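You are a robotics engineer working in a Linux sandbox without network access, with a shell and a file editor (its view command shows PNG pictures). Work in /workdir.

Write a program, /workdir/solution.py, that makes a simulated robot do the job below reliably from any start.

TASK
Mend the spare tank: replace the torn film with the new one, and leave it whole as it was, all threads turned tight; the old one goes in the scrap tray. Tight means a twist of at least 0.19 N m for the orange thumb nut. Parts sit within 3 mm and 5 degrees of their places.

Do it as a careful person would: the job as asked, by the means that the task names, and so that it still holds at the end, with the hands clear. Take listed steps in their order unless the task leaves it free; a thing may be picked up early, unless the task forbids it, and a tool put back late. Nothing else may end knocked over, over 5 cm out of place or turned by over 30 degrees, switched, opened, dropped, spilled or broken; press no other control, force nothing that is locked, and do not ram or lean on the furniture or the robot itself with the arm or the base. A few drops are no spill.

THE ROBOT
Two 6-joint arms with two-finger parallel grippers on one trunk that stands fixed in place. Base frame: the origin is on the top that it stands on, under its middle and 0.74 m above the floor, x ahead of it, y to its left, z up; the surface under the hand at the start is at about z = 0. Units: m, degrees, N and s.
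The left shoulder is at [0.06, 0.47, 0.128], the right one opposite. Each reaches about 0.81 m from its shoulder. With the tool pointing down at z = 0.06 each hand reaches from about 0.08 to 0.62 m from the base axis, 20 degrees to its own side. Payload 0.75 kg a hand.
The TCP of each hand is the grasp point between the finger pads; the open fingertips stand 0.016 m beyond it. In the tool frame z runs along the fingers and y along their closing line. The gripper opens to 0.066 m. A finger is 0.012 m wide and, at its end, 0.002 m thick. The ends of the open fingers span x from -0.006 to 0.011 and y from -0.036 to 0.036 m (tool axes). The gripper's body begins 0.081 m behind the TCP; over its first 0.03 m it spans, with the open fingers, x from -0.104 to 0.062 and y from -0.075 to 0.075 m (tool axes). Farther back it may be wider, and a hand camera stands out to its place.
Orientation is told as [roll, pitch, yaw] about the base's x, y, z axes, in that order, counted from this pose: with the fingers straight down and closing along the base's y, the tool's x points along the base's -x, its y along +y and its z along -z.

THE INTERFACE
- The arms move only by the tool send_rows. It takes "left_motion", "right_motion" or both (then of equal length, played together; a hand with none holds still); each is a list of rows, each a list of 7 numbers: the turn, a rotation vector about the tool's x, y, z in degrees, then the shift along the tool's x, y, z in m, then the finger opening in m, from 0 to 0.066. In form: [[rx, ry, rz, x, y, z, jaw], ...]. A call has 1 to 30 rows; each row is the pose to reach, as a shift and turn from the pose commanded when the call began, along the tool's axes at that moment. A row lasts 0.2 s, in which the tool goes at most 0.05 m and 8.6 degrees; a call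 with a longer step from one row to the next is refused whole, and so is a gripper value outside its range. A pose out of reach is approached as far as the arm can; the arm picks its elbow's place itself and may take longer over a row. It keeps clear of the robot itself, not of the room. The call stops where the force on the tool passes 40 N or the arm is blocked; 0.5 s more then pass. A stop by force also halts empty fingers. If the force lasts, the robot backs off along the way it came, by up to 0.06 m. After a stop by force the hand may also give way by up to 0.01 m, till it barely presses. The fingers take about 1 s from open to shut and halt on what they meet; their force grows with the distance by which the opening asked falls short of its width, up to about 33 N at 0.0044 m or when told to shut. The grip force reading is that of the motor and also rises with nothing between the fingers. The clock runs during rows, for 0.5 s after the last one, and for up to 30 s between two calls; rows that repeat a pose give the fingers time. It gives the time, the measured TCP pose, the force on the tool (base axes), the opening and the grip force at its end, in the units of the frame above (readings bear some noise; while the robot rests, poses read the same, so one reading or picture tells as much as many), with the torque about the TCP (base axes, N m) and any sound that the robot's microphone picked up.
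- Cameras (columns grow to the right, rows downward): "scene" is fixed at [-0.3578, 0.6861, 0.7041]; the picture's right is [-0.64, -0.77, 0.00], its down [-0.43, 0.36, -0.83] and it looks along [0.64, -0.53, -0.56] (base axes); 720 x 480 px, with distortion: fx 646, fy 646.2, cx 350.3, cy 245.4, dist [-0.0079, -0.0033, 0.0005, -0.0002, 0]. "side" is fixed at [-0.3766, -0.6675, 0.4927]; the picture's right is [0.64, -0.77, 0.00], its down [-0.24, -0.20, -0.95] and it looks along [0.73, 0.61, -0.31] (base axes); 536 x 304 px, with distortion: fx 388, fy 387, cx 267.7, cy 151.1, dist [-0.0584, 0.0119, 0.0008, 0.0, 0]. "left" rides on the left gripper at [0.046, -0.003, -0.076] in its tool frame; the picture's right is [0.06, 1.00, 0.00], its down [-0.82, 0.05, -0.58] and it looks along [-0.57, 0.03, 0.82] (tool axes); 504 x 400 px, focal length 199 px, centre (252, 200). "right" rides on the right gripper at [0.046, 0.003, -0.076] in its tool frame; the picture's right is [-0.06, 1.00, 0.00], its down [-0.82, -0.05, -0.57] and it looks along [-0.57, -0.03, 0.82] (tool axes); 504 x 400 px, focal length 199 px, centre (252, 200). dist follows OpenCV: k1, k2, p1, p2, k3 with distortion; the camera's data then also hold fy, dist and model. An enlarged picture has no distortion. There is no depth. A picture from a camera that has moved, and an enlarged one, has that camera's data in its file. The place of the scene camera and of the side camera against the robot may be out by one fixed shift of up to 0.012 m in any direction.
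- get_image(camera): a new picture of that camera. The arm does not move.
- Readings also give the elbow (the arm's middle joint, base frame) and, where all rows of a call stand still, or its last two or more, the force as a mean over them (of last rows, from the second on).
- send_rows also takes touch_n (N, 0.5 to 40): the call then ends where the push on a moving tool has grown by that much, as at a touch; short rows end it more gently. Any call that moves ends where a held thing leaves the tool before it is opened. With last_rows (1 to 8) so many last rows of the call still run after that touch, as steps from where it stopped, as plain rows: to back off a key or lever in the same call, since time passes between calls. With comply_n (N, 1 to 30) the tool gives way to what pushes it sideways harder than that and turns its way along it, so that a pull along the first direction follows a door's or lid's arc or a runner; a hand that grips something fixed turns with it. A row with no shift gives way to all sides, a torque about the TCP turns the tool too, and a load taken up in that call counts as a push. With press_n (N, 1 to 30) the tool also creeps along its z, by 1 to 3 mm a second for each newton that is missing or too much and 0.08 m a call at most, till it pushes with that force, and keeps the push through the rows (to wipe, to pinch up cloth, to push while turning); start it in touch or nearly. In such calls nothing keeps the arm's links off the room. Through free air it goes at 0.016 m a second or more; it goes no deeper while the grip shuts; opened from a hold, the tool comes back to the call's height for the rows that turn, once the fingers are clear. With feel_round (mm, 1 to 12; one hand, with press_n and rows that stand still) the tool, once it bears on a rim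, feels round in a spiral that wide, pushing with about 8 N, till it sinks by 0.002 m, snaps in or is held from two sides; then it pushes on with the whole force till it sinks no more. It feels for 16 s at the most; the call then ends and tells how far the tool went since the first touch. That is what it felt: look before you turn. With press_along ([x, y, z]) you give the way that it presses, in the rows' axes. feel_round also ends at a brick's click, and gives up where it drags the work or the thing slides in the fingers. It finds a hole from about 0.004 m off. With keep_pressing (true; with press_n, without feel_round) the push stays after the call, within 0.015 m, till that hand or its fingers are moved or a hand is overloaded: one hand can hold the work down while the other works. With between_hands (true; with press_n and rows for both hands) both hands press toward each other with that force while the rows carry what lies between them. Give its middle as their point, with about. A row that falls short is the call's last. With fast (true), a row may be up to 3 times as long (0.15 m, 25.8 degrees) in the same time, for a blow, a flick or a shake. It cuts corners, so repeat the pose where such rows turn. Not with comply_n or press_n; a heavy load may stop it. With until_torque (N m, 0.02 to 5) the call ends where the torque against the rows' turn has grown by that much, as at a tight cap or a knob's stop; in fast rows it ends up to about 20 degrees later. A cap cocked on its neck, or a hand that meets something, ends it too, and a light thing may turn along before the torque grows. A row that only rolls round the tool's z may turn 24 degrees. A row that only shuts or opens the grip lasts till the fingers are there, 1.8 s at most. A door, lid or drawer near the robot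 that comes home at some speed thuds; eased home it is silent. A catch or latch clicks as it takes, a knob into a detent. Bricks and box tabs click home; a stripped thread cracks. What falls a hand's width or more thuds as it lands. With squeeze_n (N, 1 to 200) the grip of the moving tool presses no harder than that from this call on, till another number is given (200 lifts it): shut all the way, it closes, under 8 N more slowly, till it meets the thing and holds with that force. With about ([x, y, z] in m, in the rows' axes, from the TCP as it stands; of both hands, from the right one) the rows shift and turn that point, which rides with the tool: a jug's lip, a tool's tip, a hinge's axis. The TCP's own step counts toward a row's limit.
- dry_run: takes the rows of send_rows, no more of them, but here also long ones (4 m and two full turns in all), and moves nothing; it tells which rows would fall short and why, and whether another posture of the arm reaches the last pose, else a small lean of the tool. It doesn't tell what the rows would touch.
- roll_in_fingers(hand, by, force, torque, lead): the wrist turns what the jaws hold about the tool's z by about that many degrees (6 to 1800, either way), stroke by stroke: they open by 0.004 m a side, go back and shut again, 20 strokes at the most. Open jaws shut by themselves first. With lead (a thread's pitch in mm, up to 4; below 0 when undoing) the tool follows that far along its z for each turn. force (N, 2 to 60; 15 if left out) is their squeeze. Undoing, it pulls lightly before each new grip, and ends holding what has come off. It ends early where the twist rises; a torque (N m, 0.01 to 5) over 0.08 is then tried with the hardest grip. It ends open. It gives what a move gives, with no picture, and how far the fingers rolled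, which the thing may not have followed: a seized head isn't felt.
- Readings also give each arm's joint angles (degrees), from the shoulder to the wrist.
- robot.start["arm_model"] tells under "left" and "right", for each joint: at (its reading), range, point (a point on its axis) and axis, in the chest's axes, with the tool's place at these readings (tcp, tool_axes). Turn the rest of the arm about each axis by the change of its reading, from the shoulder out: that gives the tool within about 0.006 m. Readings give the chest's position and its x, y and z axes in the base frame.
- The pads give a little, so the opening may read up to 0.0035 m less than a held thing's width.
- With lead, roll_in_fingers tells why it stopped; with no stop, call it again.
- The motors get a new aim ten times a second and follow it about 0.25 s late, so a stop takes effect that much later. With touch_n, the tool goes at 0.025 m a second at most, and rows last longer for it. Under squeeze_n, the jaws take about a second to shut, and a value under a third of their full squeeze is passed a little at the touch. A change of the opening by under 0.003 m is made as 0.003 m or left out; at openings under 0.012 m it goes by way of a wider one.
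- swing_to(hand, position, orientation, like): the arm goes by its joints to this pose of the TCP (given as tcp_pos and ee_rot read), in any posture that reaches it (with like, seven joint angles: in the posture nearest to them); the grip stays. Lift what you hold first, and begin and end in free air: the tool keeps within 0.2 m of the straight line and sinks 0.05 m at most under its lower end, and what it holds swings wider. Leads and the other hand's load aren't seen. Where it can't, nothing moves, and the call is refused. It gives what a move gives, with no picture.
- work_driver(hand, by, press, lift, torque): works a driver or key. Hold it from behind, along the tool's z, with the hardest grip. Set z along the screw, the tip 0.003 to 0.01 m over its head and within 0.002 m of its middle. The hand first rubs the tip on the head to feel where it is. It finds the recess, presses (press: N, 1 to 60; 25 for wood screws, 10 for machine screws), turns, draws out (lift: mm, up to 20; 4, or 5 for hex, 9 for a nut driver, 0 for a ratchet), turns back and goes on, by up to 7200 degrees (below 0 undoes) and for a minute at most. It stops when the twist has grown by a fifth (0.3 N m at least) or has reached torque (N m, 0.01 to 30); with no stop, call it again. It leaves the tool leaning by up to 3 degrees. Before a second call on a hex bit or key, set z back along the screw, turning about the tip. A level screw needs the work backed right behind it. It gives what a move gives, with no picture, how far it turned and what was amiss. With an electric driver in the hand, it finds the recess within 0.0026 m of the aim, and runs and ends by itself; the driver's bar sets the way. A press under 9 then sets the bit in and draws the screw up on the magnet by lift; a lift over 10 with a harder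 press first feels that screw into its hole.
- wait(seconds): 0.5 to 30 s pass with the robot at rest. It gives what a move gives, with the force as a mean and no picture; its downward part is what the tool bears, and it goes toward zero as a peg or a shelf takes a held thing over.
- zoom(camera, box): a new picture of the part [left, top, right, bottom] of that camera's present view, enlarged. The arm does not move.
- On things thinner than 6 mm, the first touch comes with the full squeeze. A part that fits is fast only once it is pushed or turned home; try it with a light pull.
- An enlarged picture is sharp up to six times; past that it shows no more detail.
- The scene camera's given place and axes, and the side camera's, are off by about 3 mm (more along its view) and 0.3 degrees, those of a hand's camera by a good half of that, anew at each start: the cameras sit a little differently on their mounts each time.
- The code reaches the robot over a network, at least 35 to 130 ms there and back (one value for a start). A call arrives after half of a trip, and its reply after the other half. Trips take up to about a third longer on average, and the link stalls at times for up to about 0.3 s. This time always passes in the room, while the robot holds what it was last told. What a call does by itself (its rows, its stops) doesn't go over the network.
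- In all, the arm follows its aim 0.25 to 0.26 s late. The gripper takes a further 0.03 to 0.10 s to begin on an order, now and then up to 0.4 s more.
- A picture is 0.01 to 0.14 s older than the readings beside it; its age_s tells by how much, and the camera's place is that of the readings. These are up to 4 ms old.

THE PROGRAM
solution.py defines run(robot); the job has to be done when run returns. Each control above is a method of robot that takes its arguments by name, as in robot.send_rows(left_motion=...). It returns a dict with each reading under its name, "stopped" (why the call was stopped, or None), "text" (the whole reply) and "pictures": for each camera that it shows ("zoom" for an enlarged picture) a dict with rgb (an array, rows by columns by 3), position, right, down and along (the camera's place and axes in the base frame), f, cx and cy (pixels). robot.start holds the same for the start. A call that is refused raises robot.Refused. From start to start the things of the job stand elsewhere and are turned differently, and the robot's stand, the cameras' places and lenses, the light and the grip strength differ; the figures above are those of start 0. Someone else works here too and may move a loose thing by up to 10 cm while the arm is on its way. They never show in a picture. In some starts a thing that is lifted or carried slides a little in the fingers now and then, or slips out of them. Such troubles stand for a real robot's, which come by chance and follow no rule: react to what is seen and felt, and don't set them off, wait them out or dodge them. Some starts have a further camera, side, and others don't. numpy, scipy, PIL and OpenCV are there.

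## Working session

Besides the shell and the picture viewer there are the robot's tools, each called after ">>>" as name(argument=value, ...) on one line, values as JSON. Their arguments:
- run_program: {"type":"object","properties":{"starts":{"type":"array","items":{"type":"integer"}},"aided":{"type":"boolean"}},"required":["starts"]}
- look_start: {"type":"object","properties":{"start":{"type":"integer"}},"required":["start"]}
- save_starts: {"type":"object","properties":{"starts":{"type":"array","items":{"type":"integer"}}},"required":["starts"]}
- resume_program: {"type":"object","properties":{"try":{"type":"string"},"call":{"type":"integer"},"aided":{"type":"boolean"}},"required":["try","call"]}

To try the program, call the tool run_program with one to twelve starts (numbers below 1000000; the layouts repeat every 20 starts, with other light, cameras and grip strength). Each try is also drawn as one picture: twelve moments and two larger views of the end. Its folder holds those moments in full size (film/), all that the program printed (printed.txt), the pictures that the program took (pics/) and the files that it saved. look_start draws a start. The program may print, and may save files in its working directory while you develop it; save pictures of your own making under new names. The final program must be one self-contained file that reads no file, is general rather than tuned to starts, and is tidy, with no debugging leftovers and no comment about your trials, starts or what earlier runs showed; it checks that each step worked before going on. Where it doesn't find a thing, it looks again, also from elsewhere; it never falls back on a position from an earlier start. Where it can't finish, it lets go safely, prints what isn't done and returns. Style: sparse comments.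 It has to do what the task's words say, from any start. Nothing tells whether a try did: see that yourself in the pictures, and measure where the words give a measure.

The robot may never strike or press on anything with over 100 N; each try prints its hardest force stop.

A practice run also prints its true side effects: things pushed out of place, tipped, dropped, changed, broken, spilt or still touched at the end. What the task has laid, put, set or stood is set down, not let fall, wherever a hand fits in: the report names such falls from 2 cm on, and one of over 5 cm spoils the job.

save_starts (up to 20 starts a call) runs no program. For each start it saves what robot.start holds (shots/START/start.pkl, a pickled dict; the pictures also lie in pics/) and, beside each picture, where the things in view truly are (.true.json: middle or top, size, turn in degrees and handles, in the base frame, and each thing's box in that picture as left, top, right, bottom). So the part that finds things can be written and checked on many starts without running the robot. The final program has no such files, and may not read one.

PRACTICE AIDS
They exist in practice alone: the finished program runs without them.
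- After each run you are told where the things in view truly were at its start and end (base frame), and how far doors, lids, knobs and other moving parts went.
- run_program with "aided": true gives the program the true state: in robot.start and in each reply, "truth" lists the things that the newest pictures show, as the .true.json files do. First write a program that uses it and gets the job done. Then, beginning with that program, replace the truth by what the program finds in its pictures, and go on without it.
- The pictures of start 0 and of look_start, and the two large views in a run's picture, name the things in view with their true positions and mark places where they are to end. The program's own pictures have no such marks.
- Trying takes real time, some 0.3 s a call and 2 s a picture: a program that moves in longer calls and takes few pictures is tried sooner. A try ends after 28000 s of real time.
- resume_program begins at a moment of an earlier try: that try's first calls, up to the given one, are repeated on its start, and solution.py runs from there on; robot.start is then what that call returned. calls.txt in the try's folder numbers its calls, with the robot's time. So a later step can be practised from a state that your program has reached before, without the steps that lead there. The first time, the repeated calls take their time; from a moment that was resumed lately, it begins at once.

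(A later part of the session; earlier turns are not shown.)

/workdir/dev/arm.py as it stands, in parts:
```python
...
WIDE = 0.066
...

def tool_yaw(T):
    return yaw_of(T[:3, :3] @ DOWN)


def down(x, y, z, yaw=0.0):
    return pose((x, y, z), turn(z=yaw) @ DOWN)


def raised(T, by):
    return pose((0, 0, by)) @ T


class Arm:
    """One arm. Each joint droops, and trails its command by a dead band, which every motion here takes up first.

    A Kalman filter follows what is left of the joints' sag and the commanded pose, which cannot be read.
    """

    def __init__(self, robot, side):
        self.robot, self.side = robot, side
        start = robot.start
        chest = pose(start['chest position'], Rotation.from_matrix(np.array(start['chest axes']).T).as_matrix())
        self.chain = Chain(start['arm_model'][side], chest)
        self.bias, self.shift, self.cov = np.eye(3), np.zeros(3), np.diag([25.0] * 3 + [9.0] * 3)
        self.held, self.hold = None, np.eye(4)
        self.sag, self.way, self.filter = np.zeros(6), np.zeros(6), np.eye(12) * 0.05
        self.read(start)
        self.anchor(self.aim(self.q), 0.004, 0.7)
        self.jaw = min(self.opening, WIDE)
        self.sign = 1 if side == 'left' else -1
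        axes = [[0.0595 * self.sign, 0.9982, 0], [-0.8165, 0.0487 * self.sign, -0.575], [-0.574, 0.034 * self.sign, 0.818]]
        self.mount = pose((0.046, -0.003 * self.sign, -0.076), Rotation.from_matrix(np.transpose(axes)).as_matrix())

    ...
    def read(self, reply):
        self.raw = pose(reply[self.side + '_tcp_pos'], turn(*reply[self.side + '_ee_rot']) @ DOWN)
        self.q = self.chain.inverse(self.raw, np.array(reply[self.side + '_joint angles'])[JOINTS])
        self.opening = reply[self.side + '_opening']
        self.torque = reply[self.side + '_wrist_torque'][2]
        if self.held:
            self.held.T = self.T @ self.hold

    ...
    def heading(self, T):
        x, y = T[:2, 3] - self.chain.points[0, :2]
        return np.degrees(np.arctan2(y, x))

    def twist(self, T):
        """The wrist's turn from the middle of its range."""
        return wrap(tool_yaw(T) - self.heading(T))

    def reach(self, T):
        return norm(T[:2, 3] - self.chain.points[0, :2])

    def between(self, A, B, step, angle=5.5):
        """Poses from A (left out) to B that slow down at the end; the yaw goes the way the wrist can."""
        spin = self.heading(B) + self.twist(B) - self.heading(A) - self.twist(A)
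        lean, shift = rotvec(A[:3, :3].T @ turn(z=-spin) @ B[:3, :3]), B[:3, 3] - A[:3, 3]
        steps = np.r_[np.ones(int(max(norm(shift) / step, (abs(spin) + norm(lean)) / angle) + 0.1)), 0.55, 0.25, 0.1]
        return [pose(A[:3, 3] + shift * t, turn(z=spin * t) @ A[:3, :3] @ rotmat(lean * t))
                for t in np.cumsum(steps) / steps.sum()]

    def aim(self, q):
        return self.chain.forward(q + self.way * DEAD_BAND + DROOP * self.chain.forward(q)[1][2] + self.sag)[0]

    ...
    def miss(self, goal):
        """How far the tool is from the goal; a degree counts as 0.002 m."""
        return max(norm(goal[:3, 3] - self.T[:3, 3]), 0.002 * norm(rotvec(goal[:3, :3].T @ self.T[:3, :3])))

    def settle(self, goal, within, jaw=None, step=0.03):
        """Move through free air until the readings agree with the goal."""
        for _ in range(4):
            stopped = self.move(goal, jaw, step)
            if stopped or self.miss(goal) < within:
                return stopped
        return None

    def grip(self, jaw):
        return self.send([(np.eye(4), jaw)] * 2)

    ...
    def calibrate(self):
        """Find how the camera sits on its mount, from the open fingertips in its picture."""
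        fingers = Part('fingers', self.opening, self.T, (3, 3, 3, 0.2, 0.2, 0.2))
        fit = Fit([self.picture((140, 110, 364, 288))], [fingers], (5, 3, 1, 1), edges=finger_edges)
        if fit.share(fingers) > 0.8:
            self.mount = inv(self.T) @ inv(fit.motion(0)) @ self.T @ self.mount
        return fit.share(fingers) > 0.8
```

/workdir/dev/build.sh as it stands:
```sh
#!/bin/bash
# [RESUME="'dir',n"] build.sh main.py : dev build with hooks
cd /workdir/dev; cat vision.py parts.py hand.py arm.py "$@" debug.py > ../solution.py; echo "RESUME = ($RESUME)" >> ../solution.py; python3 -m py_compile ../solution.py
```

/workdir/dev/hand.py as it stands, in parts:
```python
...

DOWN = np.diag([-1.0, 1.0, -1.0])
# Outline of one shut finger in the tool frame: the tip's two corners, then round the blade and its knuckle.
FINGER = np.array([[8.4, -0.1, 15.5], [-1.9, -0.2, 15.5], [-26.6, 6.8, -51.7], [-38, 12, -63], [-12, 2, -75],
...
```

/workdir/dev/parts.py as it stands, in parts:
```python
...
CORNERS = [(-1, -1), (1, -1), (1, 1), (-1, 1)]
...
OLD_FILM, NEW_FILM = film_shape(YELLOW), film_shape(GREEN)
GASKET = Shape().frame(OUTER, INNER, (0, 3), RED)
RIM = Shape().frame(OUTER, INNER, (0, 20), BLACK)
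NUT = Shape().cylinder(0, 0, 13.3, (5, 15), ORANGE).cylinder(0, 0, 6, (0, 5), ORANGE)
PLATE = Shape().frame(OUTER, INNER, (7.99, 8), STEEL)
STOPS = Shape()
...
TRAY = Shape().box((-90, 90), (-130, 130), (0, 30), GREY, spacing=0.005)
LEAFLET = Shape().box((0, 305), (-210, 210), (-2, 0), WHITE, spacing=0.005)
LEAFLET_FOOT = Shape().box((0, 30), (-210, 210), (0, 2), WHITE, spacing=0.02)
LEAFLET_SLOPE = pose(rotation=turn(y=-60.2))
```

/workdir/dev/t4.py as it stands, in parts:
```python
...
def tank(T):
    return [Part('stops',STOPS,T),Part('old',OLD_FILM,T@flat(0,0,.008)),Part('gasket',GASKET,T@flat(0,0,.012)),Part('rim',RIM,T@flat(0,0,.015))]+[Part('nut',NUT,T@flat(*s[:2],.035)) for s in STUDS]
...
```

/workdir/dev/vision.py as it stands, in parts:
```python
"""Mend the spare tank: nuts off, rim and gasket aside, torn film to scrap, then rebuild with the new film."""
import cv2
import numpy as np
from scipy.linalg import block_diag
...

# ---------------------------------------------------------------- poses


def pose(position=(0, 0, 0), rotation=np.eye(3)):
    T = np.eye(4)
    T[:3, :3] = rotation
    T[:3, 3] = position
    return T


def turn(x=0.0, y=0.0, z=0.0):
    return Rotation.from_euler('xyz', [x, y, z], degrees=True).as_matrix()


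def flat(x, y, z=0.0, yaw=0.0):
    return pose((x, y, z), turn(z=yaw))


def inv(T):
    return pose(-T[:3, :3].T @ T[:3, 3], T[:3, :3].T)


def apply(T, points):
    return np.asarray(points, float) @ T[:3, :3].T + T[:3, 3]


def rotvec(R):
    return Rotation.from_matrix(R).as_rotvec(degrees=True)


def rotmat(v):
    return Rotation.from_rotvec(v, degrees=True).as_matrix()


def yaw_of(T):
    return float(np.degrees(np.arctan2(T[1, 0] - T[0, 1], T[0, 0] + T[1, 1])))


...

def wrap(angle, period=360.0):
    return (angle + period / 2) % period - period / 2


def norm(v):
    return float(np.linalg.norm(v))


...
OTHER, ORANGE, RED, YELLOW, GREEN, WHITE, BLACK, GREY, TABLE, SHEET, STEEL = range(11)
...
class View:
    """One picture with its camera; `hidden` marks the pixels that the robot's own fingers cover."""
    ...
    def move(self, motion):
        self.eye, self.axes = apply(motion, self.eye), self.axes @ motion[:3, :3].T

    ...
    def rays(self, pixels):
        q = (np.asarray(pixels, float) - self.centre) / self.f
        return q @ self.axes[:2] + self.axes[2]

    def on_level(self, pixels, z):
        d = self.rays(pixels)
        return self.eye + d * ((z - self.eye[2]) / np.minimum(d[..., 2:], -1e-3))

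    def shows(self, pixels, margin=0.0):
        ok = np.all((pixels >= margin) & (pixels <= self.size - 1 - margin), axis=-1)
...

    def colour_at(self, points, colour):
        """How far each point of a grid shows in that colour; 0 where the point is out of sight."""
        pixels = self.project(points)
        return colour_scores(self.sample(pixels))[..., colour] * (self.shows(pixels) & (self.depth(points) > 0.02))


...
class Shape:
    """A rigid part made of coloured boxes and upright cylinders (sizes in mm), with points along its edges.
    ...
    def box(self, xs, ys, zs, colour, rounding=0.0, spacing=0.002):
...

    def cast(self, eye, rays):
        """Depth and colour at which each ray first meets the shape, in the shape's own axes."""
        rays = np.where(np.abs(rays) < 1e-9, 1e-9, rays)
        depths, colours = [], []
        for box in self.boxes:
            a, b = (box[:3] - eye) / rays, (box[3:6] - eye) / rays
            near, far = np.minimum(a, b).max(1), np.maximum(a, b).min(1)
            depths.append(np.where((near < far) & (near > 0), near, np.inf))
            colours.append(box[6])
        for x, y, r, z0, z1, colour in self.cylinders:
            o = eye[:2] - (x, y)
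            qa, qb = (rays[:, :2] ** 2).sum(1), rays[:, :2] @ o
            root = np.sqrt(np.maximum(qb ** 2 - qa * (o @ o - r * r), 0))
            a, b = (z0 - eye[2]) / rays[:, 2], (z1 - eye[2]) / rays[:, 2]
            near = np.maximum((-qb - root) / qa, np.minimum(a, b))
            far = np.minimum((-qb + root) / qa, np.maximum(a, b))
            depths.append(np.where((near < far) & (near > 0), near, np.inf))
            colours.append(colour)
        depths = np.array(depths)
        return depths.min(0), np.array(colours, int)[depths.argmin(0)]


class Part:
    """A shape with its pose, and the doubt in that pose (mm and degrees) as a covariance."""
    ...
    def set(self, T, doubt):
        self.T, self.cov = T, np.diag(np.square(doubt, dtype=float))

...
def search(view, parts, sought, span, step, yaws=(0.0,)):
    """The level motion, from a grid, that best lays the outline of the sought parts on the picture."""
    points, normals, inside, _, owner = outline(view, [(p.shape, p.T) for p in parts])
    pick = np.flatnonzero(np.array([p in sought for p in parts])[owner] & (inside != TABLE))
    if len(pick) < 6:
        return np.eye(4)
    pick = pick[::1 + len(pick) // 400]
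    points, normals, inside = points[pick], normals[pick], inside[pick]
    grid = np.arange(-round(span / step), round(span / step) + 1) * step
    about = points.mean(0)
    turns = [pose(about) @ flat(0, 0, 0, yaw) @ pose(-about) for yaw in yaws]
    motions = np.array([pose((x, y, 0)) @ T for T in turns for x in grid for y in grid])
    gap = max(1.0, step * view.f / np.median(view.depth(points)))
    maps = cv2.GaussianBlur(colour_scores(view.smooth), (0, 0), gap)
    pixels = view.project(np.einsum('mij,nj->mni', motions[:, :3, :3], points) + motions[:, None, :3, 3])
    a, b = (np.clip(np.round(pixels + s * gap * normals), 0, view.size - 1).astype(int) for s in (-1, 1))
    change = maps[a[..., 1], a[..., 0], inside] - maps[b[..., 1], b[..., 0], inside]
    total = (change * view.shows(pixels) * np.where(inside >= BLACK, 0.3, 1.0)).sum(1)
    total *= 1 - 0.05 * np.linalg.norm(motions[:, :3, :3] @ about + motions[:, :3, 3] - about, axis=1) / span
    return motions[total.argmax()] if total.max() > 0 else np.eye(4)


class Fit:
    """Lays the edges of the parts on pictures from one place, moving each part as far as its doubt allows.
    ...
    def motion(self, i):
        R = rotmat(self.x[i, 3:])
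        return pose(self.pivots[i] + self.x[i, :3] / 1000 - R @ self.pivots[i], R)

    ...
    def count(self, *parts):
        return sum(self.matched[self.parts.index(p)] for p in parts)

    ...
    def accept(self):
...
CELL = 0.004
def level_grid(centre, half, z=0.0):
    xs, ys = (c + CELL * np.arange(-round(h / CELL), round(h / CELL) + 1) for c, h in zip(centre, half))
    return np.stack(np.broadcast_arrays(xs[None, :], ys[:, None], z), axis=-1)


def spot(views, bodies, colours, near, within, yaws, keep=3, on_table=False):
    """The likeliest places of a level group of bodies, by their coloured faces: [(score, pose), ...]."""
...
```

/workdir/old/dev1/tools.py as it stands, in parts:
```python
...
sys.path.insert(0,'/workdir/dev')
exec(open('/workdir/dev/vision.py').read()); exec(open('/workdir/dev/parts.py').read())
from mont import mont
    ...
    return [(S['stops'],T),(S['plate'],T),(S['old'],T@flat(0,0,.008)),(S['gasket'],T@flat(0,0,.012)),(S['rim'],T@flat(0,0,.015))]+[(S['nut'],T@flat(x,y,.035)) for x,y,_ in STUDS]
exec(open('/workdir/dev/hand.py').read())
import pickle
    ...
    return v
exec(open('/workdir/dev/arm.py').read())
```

```bash
cd /workdir; python3 - <<'E'
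s=open('dev/vision.py').read()
s=s.replace('''    def colour_at(self, points, colour):''','''    def hide(self, shape, T):
        pixels = np.indices(self.hidden.shape).reshape(2, -1)[::-1].T
        hit = np.isfinite(cast(self.eye, self.rays(pixels), [(shape, T)])[0]).reshape(self.hidden.shape)
        self.hidden |= cv2.dilate(np.uint8(hit), np.ones((7, 7), np.uint8))

    def colour_at(self, points, colour):''')
s=s.replace('''    def on_level(self, pixels, z):
        d = self.rays(pixels)
        return self.eye + d * ((z - self.eye[2]) / np.minimum(d[..., 2:], -1e-3))

''','')
s=s.replace('''    def cast(self, eye, rays):
        """Depth and colour at''','''    def bounds(self):
        points, radius = self.edges[:, :3], np.abs(self.edges[:, 9:10]) * (1, 1, 0)
        return (points - radius).min(0), (points + radius).max(0)

    def cast(self, eye, rays):
        """Depth and colour at''')
open('dev/vision.py','w').write(s)
s=open('dev/arm.py').read()
s=s.replace('''    def reach(self, T):
        return norm(T[:2, 3] - self.chain.points[0, :2])
''','''    def spare(self, T):
        """How far (m) the pose is from the ends of the arm's reach and of the wrist's turn."""
        shoulder, elbow, wrist = self.chain.points[[1, 2, 4]]
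        out = apply(T @ inv(self.chain.tool), wrist) - shoulder
        longest = norm(elbow - shoulder) + norm(wrist - elbow)
        return min(longest - norm(out), norm(out[:2]) - 0.12, (172 - abs(self.twist(T))) / 1000)
''')
s=s.replace("> 0.8:","> 0.7:").replace("> 0.8\n","> 0.7\n")
s+='''

class Camera:
    """A fixed camera, whose given place is corrected against the tank."""
    held = None

    def __init__(self, robot, name):
        self.robot, self.name, self.motion = robot, name, np.eye(4)
        self.first = View(robot.start['pictures'][name])
        self.T, self.cov = pose(self.first.eye), np.diag([100.0] * 3 + [0.16] * 3)

    def correct(self, motion):
        self.motion = motion @ self.motion

    def look(self):
        view = View(self.robot.get_image(camera=self.name)['pictures'][self.name])
        view.move(self.motion)
        return view
'''
open('dev/arm.py','w').write(s)
E
sed -i 's/vision.py parts.py hand.py arm.py "\$@"/vision.py parts.py hand.py arm.py room.py bench.py job.py "$@"/' dev/build.sh
cat > dev/room.py <<'E'


# ---------------------------------------------------------------- room to move


def ring(low, high, z):
    """Points round a level rectangle."""
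    xs, ys = (np.linspace(a, b, 2 + int((b - a) / 0.025)) for a, b in zip(low[:2], high[:2]))
    return np.array([(x, y, z) for x in xs for y in ys if x in xs[[0, -1]] or y in ys[[0, -1]]])


GRIPPER = np.vstack([ring((-x0, -y), (x1, y), z) for x0, x1, y, z in (
    (0.007, 0.011, 0.022, 0.016), (0.03, 0.03, 0.056, -0.05), (0.025, 0.025, 0.075, -0.07), (0, 0.062, 0.013, -0.065),
    (0, 0.062, 0.013, -0.1), (0.104, 0, 0.032, -0.09), (0.104, 0, 0.032, -0.13), (0.035, 0.035, 0.035, -0.2))])
# The robot's own camera pole and arm bases, as capsules: two ends and a radius.
CAPSULES = [((0, 0, 0.11), (-0.16, 0, 0.6), 0.024), ((0, 0, 0), (0, 0, 0.09), 0.036), ((0, 0, 0), (0, 0, 0.02), 0.055),
            ((0.06, 0.47, 0), (0.06, 0.47, 0.15), 0.07), ((0.06, -0.47, 0), (0.06, -0.47, 0.15), 0.07)]
PLAN = level_grid((0.3, 0.0), (0.55, 0.75))


class Room:
    """What stands higher than the hands travel, and where the table is bare."""

    def __init__(self):
        self.leaflet, self.wall = None, np.inf
        self.bare = np.zeros(PLAN.shape[:2], np.uint8)

    def add_table(self, view):
        bare = np.uint8(cv2.blur(view.colour_at(PLAN, TABLE), (3, 3)) > 0.5)
        self.bare |= cv2.erode(bare, np.ones((3, 3), np.uint8))

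    def clearance(self, arm, poses, load=None):
        """For each pose, how near (m) the gripper and its load (a shape and its pose in the tool) come to anything."""
        points = GRIPPER
        if load:
            low, high = load[0].bounds()
            points = np.vstack([points, apply(load[1], ring(low, high, 0)), apply(load[1], ring(low, high, high[2]))])
        poses = np.asarray(poses)
        P = np.einsum('mij,nj->mni', poses[:, :3, :3], points) + poses[:, None, :3, 3]
        gaps = [self.wall - P[..., 0]]
        for a, b, radius in CAPSULES:
            along, Q = np.subtract(b, a), P - arm.shift - a
            gaps.append(np.linalg.norm(Q - np.clip(Q @ along / (along @ along), 0, 1)[..., None] * along, axis=-1) - radius)
        if self.leaflet:
            Q, (low, high) = apply(inv(self.leaflet.T), P), LEAFLET.bounds()
            top = apply(self.leaflet.T, high)[2]
            gaps.append(np.max([Q[..., 2], np.abs(Q[..., 1]) - high[1], P[..., 2] - top], axis=0))
        return np.min(gaps, axis=(0, 2))

    def ease(self, arm, poses, load=None):
        """The least margin (m) that these poses leave, in room and in reach."""
        return min(self.clearance(arm, poses, load).min(), *(arm.spare(T) for T in poses))

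    def route(self, arm, goal):
        """The poses to pass on a short, clear way to the goal; None if there is none."""
        load, start = arm.held and (arm.held.shape, arm.hold), arm.T
        wanted = min(0.03, self.clearance(arm, [start, goal], load).min() - 0.002)
        ways = [[goal]]
        for share in (0.5, 0.0, 1.0):
            half = arm.blend(start, goal, share)
            for dx, dy in np.mgrid[-0.24:0.25:0.04, -0.24:0.25:0.04].reshape(2, -1).T:
                via = pose((start[:3, 3] + goal[:3, 3]) / 2 + (dx, dy, 0), half[:3, :3])
                ways.append([via, goal])
        ways += [[raised(start, h - start[2, 3]), raised(goal, h - goal[2, 3]), goal] for h in (0.2, 0.3)]
        ways.sort(key=lambda way: np.linalg.norm(np.diff([T[:3, 3] for T in [start] + way], axis=0), axis=1).sum()
                  + 0.01 * len(way))
        best, margin = None, min(0.005, wanted)
        for way in ways:
            if all(arm.spare(T) > 0.01 for T in way[:-1]):
                poses = [T for A, B in zip([start] + way, way) for T in arm.between(A, B, 0.02, 10)]
                gap = self.clearance(arm, poses, load).min()
                if gap >= wanted:
                    return way
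                if gap > margin:
                    best, margin = way, gap
        return best

    def places(self, shape, taken, margin):
        """Points on the bare table with room for the shape, beside the (shape, pose) bodies that have theirs."""
        bare = self.bare.copy()
        for other, T in taken:
            corners = (apply(T, ring(*other.bounds(), 0))[:, :2] - PLAN[0, 0, :2]) / CELL
            cv2.fillConvexPoly(bare, cv2.convexHull(np.int32(np.round(corners))), 0)
        size = 2 * np.int32((shape.bounds()[1][1::-1] + margin) / CELL) + 1
        return PLAN[::2, ::2][cv2.erode(bare, np.ones(size, np.uint8), borderValue=0)[::2, ::2] > 0]
E
python3 - <<'E'
s=open('/workdir/dev/arm.py').read()
a=s.index("    def between(self"); b=s.index("    def aim(self")
s=s[:a]+'''    def swing(self, A, B):
        """The change of yaw from A to B, the way that the wrist can go."""
        return self.heading(B) + self.twist(B) - self.heading(A) - self.twist(A)

    def blend(self, A, B, share):
        spin = self.swing(A, B)
        lean = rotvec(A[:3, :3].T @ turn(z=-spin) @ B[:3, :3])
        return pose(A[:3, 3] + (B - A)[:3, 3] * share, turn(z=spin * share) @ A[:3, :3] @ rotmat(lean * share))

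    def between(self, A, B, step, angle=5.5):
        """Poses from A (left out) to B that slow down at the end."""
        turning = abs(self.swing(A, B)) + np.degrees(norm((B - A)[:3, 2]))
        steps = np.r_[np.ones(int(max(norm((B - A)[:3, 3]) / step, turning / angle) + 0.1)), 0.55, 0.25, 0.1]
        return [self.blend(A, B, share) for share in np.cumsum(steps) / steps.sum()]

'''+s[b:]
open('/workdir/dev/arm.py','w').write(s)
E
cat > dev/bench.py <<'E'


# ---------------------------------------------------------------- seeing and getting about

HOVER = 0.092
SEATED = (0.7, 0.7, 0.1, 0.05, 0.05, 0.4)
LYING = (4, 4, 0.5, 0.3, 0.3, 3)
STUDS = np.array([(sx * 0.0485, sy * 0.0755, 0.0) for sx, sy in CORNERS])


class Failure(Exception):
    """A step could not be done."""


class Astray(Failure):
    """A thing is not where it was thought to be, in the hand or on the table."""


class Bench:
    """The things and where they are; the stops that hold the tank are the landmark for all cameras."""

    def __init__(self, robot):
        self.arms = [Arm(robot, 'left'), Arm(robot, 'right')]
        self.cameras = [Camera(robot, name) for name in ('scene', 'side') if name in robot.start['pictures']]
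        self.room, self.ready = Room(), []
        self.stops = Part('stops', STOPS, np.eye(4))
        self.plate = Part('plate', PLATE, np.eye(4), (0.5, 0.5, 0.02, 0.02, 0.02, 0.3))
        self.old = Part('torn film', OLD_FILM, flat(0, 0, 0.008), SEATED)
        self.gasket = Part('gasket', GASKET, flat(0, 0, 0.012), SEATED)
        self.rim = Part('rim', RIM, flat(0, 0, 0.015), SEATED)
        self.nuts = [Part('nut', NUT, flat(x, y, 0.035), (0.5, 0.5, 0.2, 0.1, 0.1, 0.1)) for x, y, _ in STUDS]
        self.new, self.tray = Part('new film', NEW_FILM, np.eye(4)), Part('tray', TRAY, np.eye(4))
        self.tank = [self.stops, self.plate, self.old, self.gasket, self.rim, *self.nuts]
        self.loose = []

    def nearest(self, T):
        return min(self.arms, key=lambda arm: norm(T[:2, 3] - arm.chain.points[0, :2]))

    def check(self, arm, stopped):
        if arm.held and arm.opening < GRIPS[arm.held.shape].width - 0.005:
            raise Astray(f'the {arm.held.name} slipped out of the fingers')
        if stopped:
            raise Failure(f'the {arm.side} arm was stopped: {stopped}')

    def travel(self, arm, goal, jaw=None):
        if arm.T[2, 3] < min(HOVER, goal[2, 3]) - 0.01:
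            self.check(arm, arm.move(raised(arm.T, HOVER - arm.T[2, 3]), step=0.015))
        way = self.room.route(arm, goal)
        if not way:
            raise Failure(f'the {arm.side} arm has no clear way')
        for T in way:
            self.check(arm, arm.move(T, jaw))

    def park(self, arm):
        goal = down(0.2, arm.sign * 0.35, 0.23)
        if arm.miss(goal) > 0.03:
            self.travel(arm, goal)

    def use(self, arm):
        """Clear the other arm away; a hand's first look is at the tank, which shows how far its readings are off."""
        self.park(self.arms[arm is self.arms[0]])
        if arm not in self.ready:
            self.ready.append(arm)
            for height in (0.2, 0.13):
                self.travel(arm, self.stops.T @ down(0.01, arm.sign * 0.07, height), WIDE)
                if not self.sight(arm, *self.tank):
                    raise Failure(f'the {arm.side} hand does not see the tank')
            if not arm.calibrated:
                arm.calibrate()

    def sight(self, arm, *sought, box=None):
        """Look with the hand's camera and fit all that it should see; tells whether the sought things show there."""
        view, first = arm.look(box), {}
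        parts = self.tank + [p for p in self.loose if p in sought or p is arm.held or norm((p.T - sought[0].T)[:3, 3]) < 0.08]
        if arm.held:
            axes = block_diag(arm.T[:3, :3], arm.T[:3, :3])
            arm.held.cov = axes @ np.diag(np.square(GRIPS[arm.held.shape].play)) @ axes.T
        mover = arm if sought[0] in self.tank else sought[0]
        distance = norm(view.eye - sought[0].T[:3, 3])
        doubt = np.sqrt(np.diag(arm.cov + sought[0].cov))
        span = min(0.045, 2.5 * np.hypot(doubt[:2].max() / 1000, np.radians(doubt[3:5].max()) * distance))
        if span > 0.004 and mover is not arm.held:
            yaws = np.arange(-3, 4) * min(3.0, doubt[5])
            first = {mover: search(view, parts, [p for p in sought if p is not arm.held], span, max(0.002, span / 12), yaws)}
        fit = Fit([view], parts, (6, 4, 2, 1, 1) if first or arm.held else (3, 2, 1, 1), arm, first)
        seen = fit.count(*sought) >= 20 and fit.share(*sought) > 0.45
        if seen:
            fit.accept()
        return seen

    def lookouts(self, near):
        """Pictures from above the table, the nearest to the given pose first."""
        poses = [down(x, y, 0.29) for x in (0.36, 0.2) for y in (-0.45, -0.2, 0.2, 0.45)]
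        poses += [down(0.06, s * 0.24, 0.29, -s * 90) for s in (-1, 1)] + [down(0.44, s * 0.35, 0.27) for s in (-1, 1)]
        for T in sorted(poses, key=lambda T: norm((T - near)[:2, 3])):
            arm = self.nearest(T)
            if not any(a.held for a in self.arms) and self.room.ease(arm, [T]) > 0.01:
                self.park(self.arms[arm is self.arms[0]])
                self.travel(arm, T, WIDE)
                yield arm.look()

    def survey(self):
        """Find the tank, the leaflet and the bare table."""
        for arm in self.arms:
            x, y, z = arm.T[:3, 3]
            self.check(arm, arm.move(down(min(x, 0.2), y, max(z, 0.25))))
            self.park(arm)
            arm.calibrate()
        views = {camera: [camera.first, camera.look()] for camera in self.cameras}
        fixed = [view for pair in views.values() for view in pair]
        bodies = [(p.shape, p.T) for p in self.tank]
        for view in chain(fixed, self.lookouts(flat(0.25, 0))):
            score, T = spot([view], bodies, [ORANGE, RED, YELLOW], (0.25, 0), (0.3, 0.35), range(-30, 31, 6), 1)[0]
            if score > 0.42:
                break
        else:
            raise Failure('the tank was not found')
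        arm = self.nearest(T)
        self.shift(T)
        arm.cov[:2, :2], arm.cov[5, 5] = np.eye(2) * 300, 16
        self.use(arm)
        back = flat(*-arm.shift[:2])
        self.shift(back)
        arm.correct(back)
        for camera, pair in views.items():
            fit = Fit(pair[:1], self.tank, (8, 4, 3), camera, {camera: search(pair[0], self.tank, self.tank, 0.04, 0.003)})
            if fit.share(*self.tank) > 0.4:
                camera.correct(inv(fit.motion(-1)))
                for view in pair:
                    view.move(camera.motion)
        for view in fixed:
            self.room.add_table(view)
        self.find_leaflet(fixed)

    def shift(self, motion):
        for part in self.tank:
            part.T = motion @ part.T

    def find_leaflet(self, views):
        more = self.lookouts(self.stops.T @ flat(0.2, 0))
        for _ in range(4):
            score, T = spot(views, [(LEAFLET_FOOT, np.eye(4))], [WHITE], (0.4, 0), (0.25, 0.3), range(-20, 21, 2), 1, True)[0]
            trials = [Part('leaflet', LEAFLET, T @ flat(0, dy) @ LEAFLET_SLOPE, (15, 25, 0.1, 0.1, 0.1, 3))
                      for dy in (0, -0.04, 0.04, -0.08, 0.08)]
            fit = max((Fit(views, [trial], (25, 12, 6, 3)) for trial in trials), key=lambda fit: fit.matched[0])
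            if score > 0.3 and fit.share(*fit.parts) > 0.35:
                leaflet = fit.parts[0]
                leaflet.T = fit.motion(0) @ leaflet.T
                self.room.leaflet = leaflet
                self.room.wall = max(leaflet.T[0, 3] + 0.2, PLAN[0, :, 0][self.room.bare.sum(0) > 25].max(initial=0) + 0.01)
                return
            views = views + list(islice(more, 2))

    def candidates(self, view, part, near, within):
        """Places in the picture that may be the part, each with the share of its edges that fit there."""
        for thing in (self.room.leaflet, *(arm.held for arm in self.arms)):
            if thing:
                view.hide(thing.shape, thing.T)
        colour = COLOURS[part.shape]
        yaws = [0] if part.shape is NUT else range(-90, 90, 6)
        found = []
        for score, T in spot([view], [(part.shape, np.eye(4))], [colour], near, within, yaws, 5, colour >= BLACK):
            twins = [p for p in self.tank + self.loose if p.shape is part.shape and p is not part]
            if score > (0.6 if colour >= BLACK else 0.2) and all(norm((p.T - T)[:2, 3]) > 0.02 for p in twins):
                trial = Part(part.name, part.shape, T, (10, 10, 5, 2, 2, 4))
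                fit = Fit([view], [trial], (15, 8, 4, 2))
                found.append((fit.share(trial) * min(1, fit.count(trial) / 25), fit.motion(0) @ T))
        return found

    def find(self, part):
        """Look for a loose thing, in the fixed cameras and then from above, and make sure of it from close by."""
        known = part in self.loose
        near, within = (part.T[:2, 3], (0.2, 0.2)) if known else ((0.25, 0), (0.4, 0.68))
        at_hand = [camera.look() for camera in self.cameras] + [arm.look() for arm in self.arms]
        tried = []
        for views in chain([at_hand], ([view] for view in self.lookouts(part.T))):
            found = [c for view in views for c in self.candidates(view, part, near, within)]
            for share, T in sorted(found, key=lambda c: -c[0])[:3]:
                if share > 0.15 and all(norm((T - other)[:2, 3]) > 0.04 for other in tried):
                    tried.append(T)
                    if self.confirm(part, T):
                        self.loose += [part] * (not known)
                        return
        raise Failure(f'the {part.name} was not found')

    def confirm(self, part, T):
        arm = next((arm for arm in self.arms if arm.held), self.nearest(T))
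        load = arm.held and (arm.held.shape, arm.hold)
        height = 0.12 if part.shape is NUT or load else 0.23
        poses = [down(*T[:2, 3], z, yaw_of(T) + yaw) for z in (height, 0.29) for yaw in (0, 180, 90, -90)]
        goal = next((P for P in poses if self.room.ease(arm, [P], load) > 0.015), None)
        if goal is None:
            return False
        self.use(arm)
        self.travel(arm, goal, None if load else WIDE)
        view = arm.look()
        if not load:
            self.room.add_table(view)
        share, T = max(self.candidates(view, part, T[:2, 3], (0.12, 0.12)), key=lambda c: c[0], default=(0, T))
        if share > 0.5:
            part.set(T @ flat(0, 0, 0, 180 * (abs(wrap(yaw_of(T) - yaw_of(part.T))) > 90)), (3, 3, 3, 1.5, 1.5, 2))
        return share > 0.5
E
cat > dev/job.py <<'E'


# ---------------------------------------------------------------- the job


class Job(Bench):
    def lower(self, arm, goal, slack=0.003):
        """Go down feeling the way; tells whether the tool came within `slack` of the goal's height."""
        for _ in range(3):
            height = arm.T[2, 3]
            stopped = arm.move(goal, step=0.004, touch_n=5)
            self.check(arm, None)
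            if arm.T[2, 3] - goal[2, 3] < (slack if stopped else 0.001) or height - arm.T[2, 3] < 0.0007:
                break
        return arm.T[2, 3] - goal[2, 3] < slack

    def approach(self, arm, part, hold):
        """Bring the open fingers round a thing, looking again on the way."""
        sought = [part] + [p for p in self.tank if part in self.tank and p is not part]
        self.use(arm)
        self.travel(arm, raised(part.T @ hold, max(0.045, HOVER - (part.T @ hold)[2, 3])), GRIPS[part.shape].jaw)
        for _ in range(4):
            if not self.sight(arm, *sought):
                raise Astray(f'the {part.name} is not where it was')
            if arm.miss(raised(part.T @ hold, 0.026)) < 0.0015:
                break
            self.check(arm, arm.settle(raised(part.T @ hold, 0.026), 0.001, step=0.015))
        if not self.lower(arm, part.T @ hold):
            raise Astray(f'the fingers do not get round the {part.name}')
        if arm.miss(part.T @ hold) > 0.0012:
            arm.move(part.T @ hold)

    def grasp(self, arm, part):
        arm.grip(0.0)
        if abs(arm.opening - GRIPS[part.shape].width) > 0.003:
            raise Astray(f'the fingers missed the {part.name}')
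        arm.held, arm.hold = part, inv(arm.T) @ part.T
        if part in self.tank:
            self.tank.remove(part)
            self.loose.append(part)

    def lift(self, arm, by):
        """Straight up and slowly, so that the thing comes clear of the studs, then see how it hangs."""
        goal = raised(arm.T, by)
        self.check(arm, arm.move(goal, step=0.003))
        self.sight(arm, arm.held)

    def release(self, arm):
        part, arm.held = arm.held, None
        arm.grip(GRIPS[part.shape].jaw)
        self.check(arm, arm.move(raised(arm.T, 0.035), step=0.012))

    def holds(self, part, goals, arms):
        """The easiest way to take a thing from where it is to one of the goals: arm, hold and goal."""
        ways = []
        for arm, hold, goal in product(arms, GRIPS[part.shape].holds, goals):
            poses = [raised(T @ hold, up) for T in (part.T, goal) for up in (0, 0.06)]
            ways.append((min(0.04, self.room.ease(arm, poses)) + 0.05 * arm.spare(poses[2]), arm, hold, goal))
        return max(ways, key=lambda way: way[0])

    def place_for(self, part, arm, shape, taken=()):
        """A bare place on the table near the tank, where the arm can set the part down and fetch it again."""
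        taken = [(p.shape, p.T) for p in self.tank + self.loose] + [(KEEP_CLEAR, self.stops.T), *taken]
        near = self.stops.T @ flat(-0.1, arm.sign * 0.2)
        for view in chain([None], self.lookouts(near)):
            if view:
                self.room.add_table(view)
            for margin in (0.035, 0.022):
                points = self.room.places(shape, taken, margin)
                for point in points[np.argsort(np.linalg.norm(points - part.T[:3, 3], axis=1))][:600:3]:
                    goal = pose(point, self.stops.T[:3, :3])
                    there = Part(part.name, part.shape, goal)
                    if norm(point - self.stops.T[:3, 3]) < 0.42 and self.holds(there, [goal], [arm])[0] > 0.04:
                        return goal
        raise Failure(f'there is no room for the {part.name}')

    def set_down(self, arm, goal):
        part = arm.held
        self.travel(arm, raised(goal @ inv(arm.hold), max(0.045, HOVER - (goal @ inv(arm.hold))[2, 3])))
        self.sight(arm, part)
        self.check(arm, arm.settle(raised(goal @ inv(arm.hold), 0.012), 0.002, step=0.015))
        if not self.lower(arm, raised(goal @ inv(arm.hold), -0.003), 0.008):
            raise Failure(f'something is in the way of the {part.name}')
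        self.release(arm)
        part.set(goal, LYING)
        if not self.sight(arm, part):
            raise Astray(f'the {part.name} is not where it was set down')

    def strokes(self, arm, nut):
        """The lowest yaw and the width of the widest clear turn of the hand on a nut."""
        yaws = arm.heading(nut.T) + np.arange(-160, 161, 5)
        gaps = self.room.clearance(arm, [down(*nut.T[:2, 3], 0.054, yaw) for yaw in yaws])
        clear = np.flatnonzero(gaps > min(0.012, gaps.max() - 0.006))
        run = max(np.split(clear, np.flatnonzero(np.diff(clear) > 1) + 1), key=len)
        width = min(240, yaws[run[-1]] - yaws[run[0]])
        return yaws[run].mean() - width / 2, width

    def unscrew(self, arm, nut):
        low, width = self.strokes(arm, nut)
        nut.T = flat(*nut.T[:3, 3])
        hold = down(0, 0, 0.019, low)
        self.approach(arm, nut, hold)
        for _ in range(int(np.ceil(6.8 * 360 / (width - 12)))):
            self.check(arm, arm.spin([(width, 0.0), (-width, 0.034)]))
            nut.T[2, 3] = min(0.041, nut.T[2, 3] + (width - 12) / 360e3)
            if arm.miss(nut.T @ hold) > 0.0015:
                arm.move(nut.T @ hold)
        self.grasp(arm, nut)
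        self.lift(arm, 0.022)

    def take_apart(self):
        arm = self.nearest(self.stops.T @ flat(0, 0.1))
        self.find(self.new)
        aside = self.place_for(self.rim, arm, GASKET)
        order = sorted(self.nuts, key=lambda nut: self.nearest(nut.T).sign)
        for nut in order:
            hand = self.nearest(nut.T)
            place = self.place_for(nut, hand, NUT, [(GASKET, aside)])
            self.unscrew(hand, nut)
            self.set_down(hand, place)
        for part, goal in ((self.rim, lambda: aside), (self.gasket, lambda: self.rim.T @ flat(0, 0, 0.02))):
            _, arm, hold, goal = self.holds(part, [goal()], [arm])
            self.approach(arm, part, hold)
            self.grasp(arm, part)
            self.lift(arm, 0.055)
            self.set_down(arm, goal)
        self.find(self.tray)
        T = flat(*self.tray.T[:2, 3], 0.004, yaw_of(self.tray.T))
        _, arm, hold, goal = self.holds(self.old, [T, T @ flat(0, 0, 0, 180)], self.arms)
        self.approach(arm, self.old, hold)
        self.grasp(arm, self.old)
        self.lift(arm, 0.06)
        self.set_down(arm, goal @ flat(0, -0.008 * np.sign(hold[1, 3])))


def run(robot):
    job = Job(robot)
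    job.survey()
    job.take_apart()
E
python3 - <<'E'
s=open('/workdir/dev/vision.py').read()
s=s.replace('import cv2\n','from collections import namedtuple\nfrom itertools import chain, islice, product\n\nimport cv2\n',1)
open('/workdir/dev/vision.py','w').write(s)
s=open('/workdir/dev/parts.py').read()
s+='''KEEP_CLEAR = Shape().box((-90, 90), (-120, 120), (0, 50), OTHER, spacing=0.05)
COLOURS = {OLD_FILM: YELLOW, NEW_FILM: GREEN, GASKET: RED, RIM: BLACK, NUT: ORANGE, TRAY: GREY}

# How each thing is taken: the tool's poses on it, the opening before and in the grip, and its play there (tool axes).
Grip = namedtuple('Grip', 'holds jaw width play')
FILM_GRIP = Grip([down(0, s * 0.093, 0.022, yaw) for s in (-1, 1) for yaw in (0, 180)], 0.028, 0.012, (2, 0.3, 2, 2, 3, 0.7))
GRIPS = {
    OLD_FILM: FILM_GRIP,
    NEW_FILM: FILM_GRIP,
    GASKET: FILM_GRIP._replace(holds=[down(s * 0.066, 0, 0.021, yaw) for s in (-1, 1) for yaw in (-90, 90)]),
    RIM: Grip([down(sx * 0.0485, sy * 0.026, 0.021, -90 * sy) for sx, sy in CORNERS], 0.03, 0.015, (2, 0.4, 2, 3, 3, 0.7)),
    NUT: Grip([down(0, 0, 0.019, yaw) for yaw in range(0, 360, 30)], 0.04, 0.026, (2, 0.3, 1.5, 0.7, 3, 0.1)),
}
'''
open('/workdir/dev/parts.py','w').write(s)
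# move down/raised/tool_yaw/DOWN to the poses section
a=open('/workdir/dev/arm.py').read()
i=a.index('def tool_yaw'); j=a.index('class Arm:')
blk=a[i:j]; a=a[:i]+a[j:]
a=a.replace("        self.held, self.hold = None, np.eye(4)\n","        self.held, self.hold, self.calibrated = None, np.eye(4), False\n")
a=a.replace('''        if fit.share(fingers) > 0.7:
            self.mount = inv(self.T) @ inv(fit.motion(0)) @ self.T @ self.mount
        return fit.share(fingers) > 0.7
''','''        self.calibrated = fit.share(fingers) > 0.7
        if self.calibrated:
            self.mount = inv(self.T) @ inv(fit.motion(0)) @ self.T @ self.mount
''')
open('/workdir/dev/arm.py','w').write(a)
v=open('/workdir/dev/vision.py').read()
v=v.replace("def wrap(angle",blk+"def wrap(angle").replace("# ---------------------------------------------------------------- poses\n","# ---------------------------------------------------------------- poses\n\nDOWN = np.diag([-1.0, 1.0, -1.0])\n")
open('/workdir/dev/vision.py','w').write(v)
h=open('/workdir/dev/hand.py').read().replace("DOWN = np.diag([-1.0, 1.0, -1.0])\n","")
open('/workdir/dev/hand.py','w').write(h)
E
dev/build.sh; python3 -m pyflakes solution.py 2>&1 | head
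```

```text
python3.13: No module named pyflakes
```

>>> run_program(starts=[40,46], aided=true)

```text
start 40: the program crashed; ended at 431 s after 172 calls; force stops 0; side effects: none; picture: runs/010_start40/film.png
truly, at the start (base frame, m): new film middle [0.47, -0.322, 0.01], turned 95.0 degrees; red gasket middle [0.24, 0.06, 0.021], turned -90.0 degrees; black tank rim middle [0.24, 0.06, 0.025], turned -90.0 degrees; orange thumb nut middle [0.191, 0.136, 0.042], turned -90.0 degrees; orange thumb nut middle [0.192, -0.015, 0.042], turned -90.0 degrees; orange thumb nut middle [0.288, 0.136, 0.042], turned -90.0 degrees; orange thumb nut middle [0.289, -0.015, 0.042], turned -90.0 degrees; torn film middle [0.24, 0.06, 0.018], turned -90.0 degrees; scrap top [0.365, 0.43, 0.004], turned -90.0 degrees; leaflet middle [0.449, 0.053, 0.133], turned -87.0 degrees; steel bottom plate middle [0.24, 0.06, 0.024], turned -90.0 degrees; scrap tray middle [0.365, 0.43, 0.015], turned -90.0 degrees; wooden rest middle [0.35, -0.28, 0.004], turned -90.0 degrees
truly, at the end (base frame, m): new film middle [0.47, -0.322, 0.01], turned 95.0 degrees; red gasket middle [0.24, 0.06, 0.021], turned -90.0 degrees; black tank rim middle [0.24, 0.06, 0.025], turned -90.0 degrees; orange thumb nut middle [0.192, 0.234, 0.008], turned -126.0 degrees; orange thumb nut middle [0.192, -0.113, 0.008], turned -121.0 degrees; orange thumb nut middle [0.264, 0.232, 0.008], turned -123.0 degrees; orange thumb nut middle [0.287, -0.111, 0.008], turned -138.0 degrees; torn film middle [0.24, 0.06, 0.018], turned -90.0 degrees; scrap top [0.365, 0.43, 0.004], turned -90.0 degrees; steel bottom plate middle [0.24, 0.06, 0.024], turned -90.0 degrees; scrap tray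 middle [0.365, 0.43, 0.015], turned -90.0 degrees; wooden rest middle [0.35, -0.28, 0.004], turned -90.0 degrees; leaflet middle [0.449, 0.053, 0.133], turned -87.0 degrees
Traceback (most recent call last):
  File "solution.py", line 1261, in run
    try: _run(spy)
         ~~~~^^^^^
  File "solution.py", line 1173, in run
    job.take_apart()
    ~~~~~~~~~~~~~~^^
  File "solution.py", line 1154, in take_apart
    self.set_down(hand, place)
    ~~~~~~~~~~~~~^^^^^^^^^^^^^
  File "solution.py", line 1121, in set_down
    raise Astray(f'the {part.name} is not where it was set down')
<run_path>.Astray: the nut is not where it was set down

start 46: the program crashed; ended at 59 s after 38 calls; force stops 1, the hardest at 45 N; side effects: vr plate was pushed out of place; vr wall is still touched; vr nut1 is still touched; picture: runs/010_start46/film.png
truly, at the start (base frame, m): new film middle [0.049, -0.204, 0.01], turned 10.0 degrees; red gasket middle [0.14, 0.06, 0.021], turned -90.0 degrees; black tank rim middle [0.14, 0.06, 0.025], turned -90.0 degrees; orange thumb nut middle [0.091, 0.136, 0.042], turned -90.0 degrees; orange thumb nut middle [0.091, -0.015, 0.042], turned -90.0 degrees; orange thumb nut middle [0.188, 0.136, 0.042], turned -90.0 degrees; orange thumb nut middle [0.188, -0.015, 0.042], turned -90.0 degrees; torn film middle [0.14, 0.06, 0.018], turned -90.0 degrees; scrap top [0.265, 0.43, 0.004], turned -90.0 degrees; leaflet middle [0.393, 0.063, 0.133], turned -93.0 degrees; scrap tray middle [0.265, 0.43, 0.015], turned -90.0 degrees; steel bottom plate middle [0.14, 0.06, 0.024], turned -90.0 degrees; wooden rest middle [0.25, -0.28, 0.004], turned -90.0 degrees
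truly, at the end (base frame, m): new film middle [0.049, -0.204, 0.01], turned 10.0 degrees; red gasket middle [0.226, -0.024, 0.029], turned -82.0 degrees; black tank rim middle [0.226, -0.024, 0.033], turned -82.0 degrees; orange thumb nut middle [0.168, 0.042, 0.058], turned -82.0 degrees; orange thumb nut middle [0.189, -0.107, 0.043], turned -89.0 degrees; orange thumb nut middle [0.264, 0.055, 0.058], turned -82.0 degrees; orange thumb nut middle [0.285, -0.094, 0.043], turned -82.0 degrees; torn film middle [0.226, -0.024, 0.026], turned -82.0 degrees; scrap top [0.265, 0.43, 0.004], turned -90.0 degrees; steel bottom plate middle [0.226, -0.024, 0.032], turned -82.0 degrees; wooden rest middle [0.25, -0.28, 0.004], turned -90.0 degrees; scrap tray middle [0.265, 0.43, 0.015], turned -90.0 degrees; leaflet middle [0.396, 0.064, 0.133], turned -93.0 degrees
Traceback (most recent call last):
  File "solution.py", line 1261, in run
    try: _run(spy)
         ~~~~^^^^^
  File "solution.py", line 1173, in run
    job.take_apart()
    ~~~~~~~~~~~~~~^^
  File "solution.py", line 1154, in take_apart
    self.set_down(hand, place)
    ~~~~~~~~~~~~~^^^^^^^^^^^^^
  File "solution.py", line 1115, in set_down
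    self.check(arm, arm.settle(raised(goal @ inv(arm.hold), 0.012), 0.002, step=0.015))
    ~~~~~~~~~~^^^^^^^^^^^^^^^^^^^^^^^^^^^^^^^^^^^^^^^^^^^^^^^^^^^^^^^^^^^^^^^^^^^^^^^^^
  File "solution.py", line 875, in check
    raise Failure(f'the {arm.side} arm was stopped: {stopped}')
<run_path>.Failure: the right arm was stopped: stopped in row 4 (right hand): the force on the tool passed its limit at 45 N (the readings are from after the stop); the commanded pose is now the measured one
```

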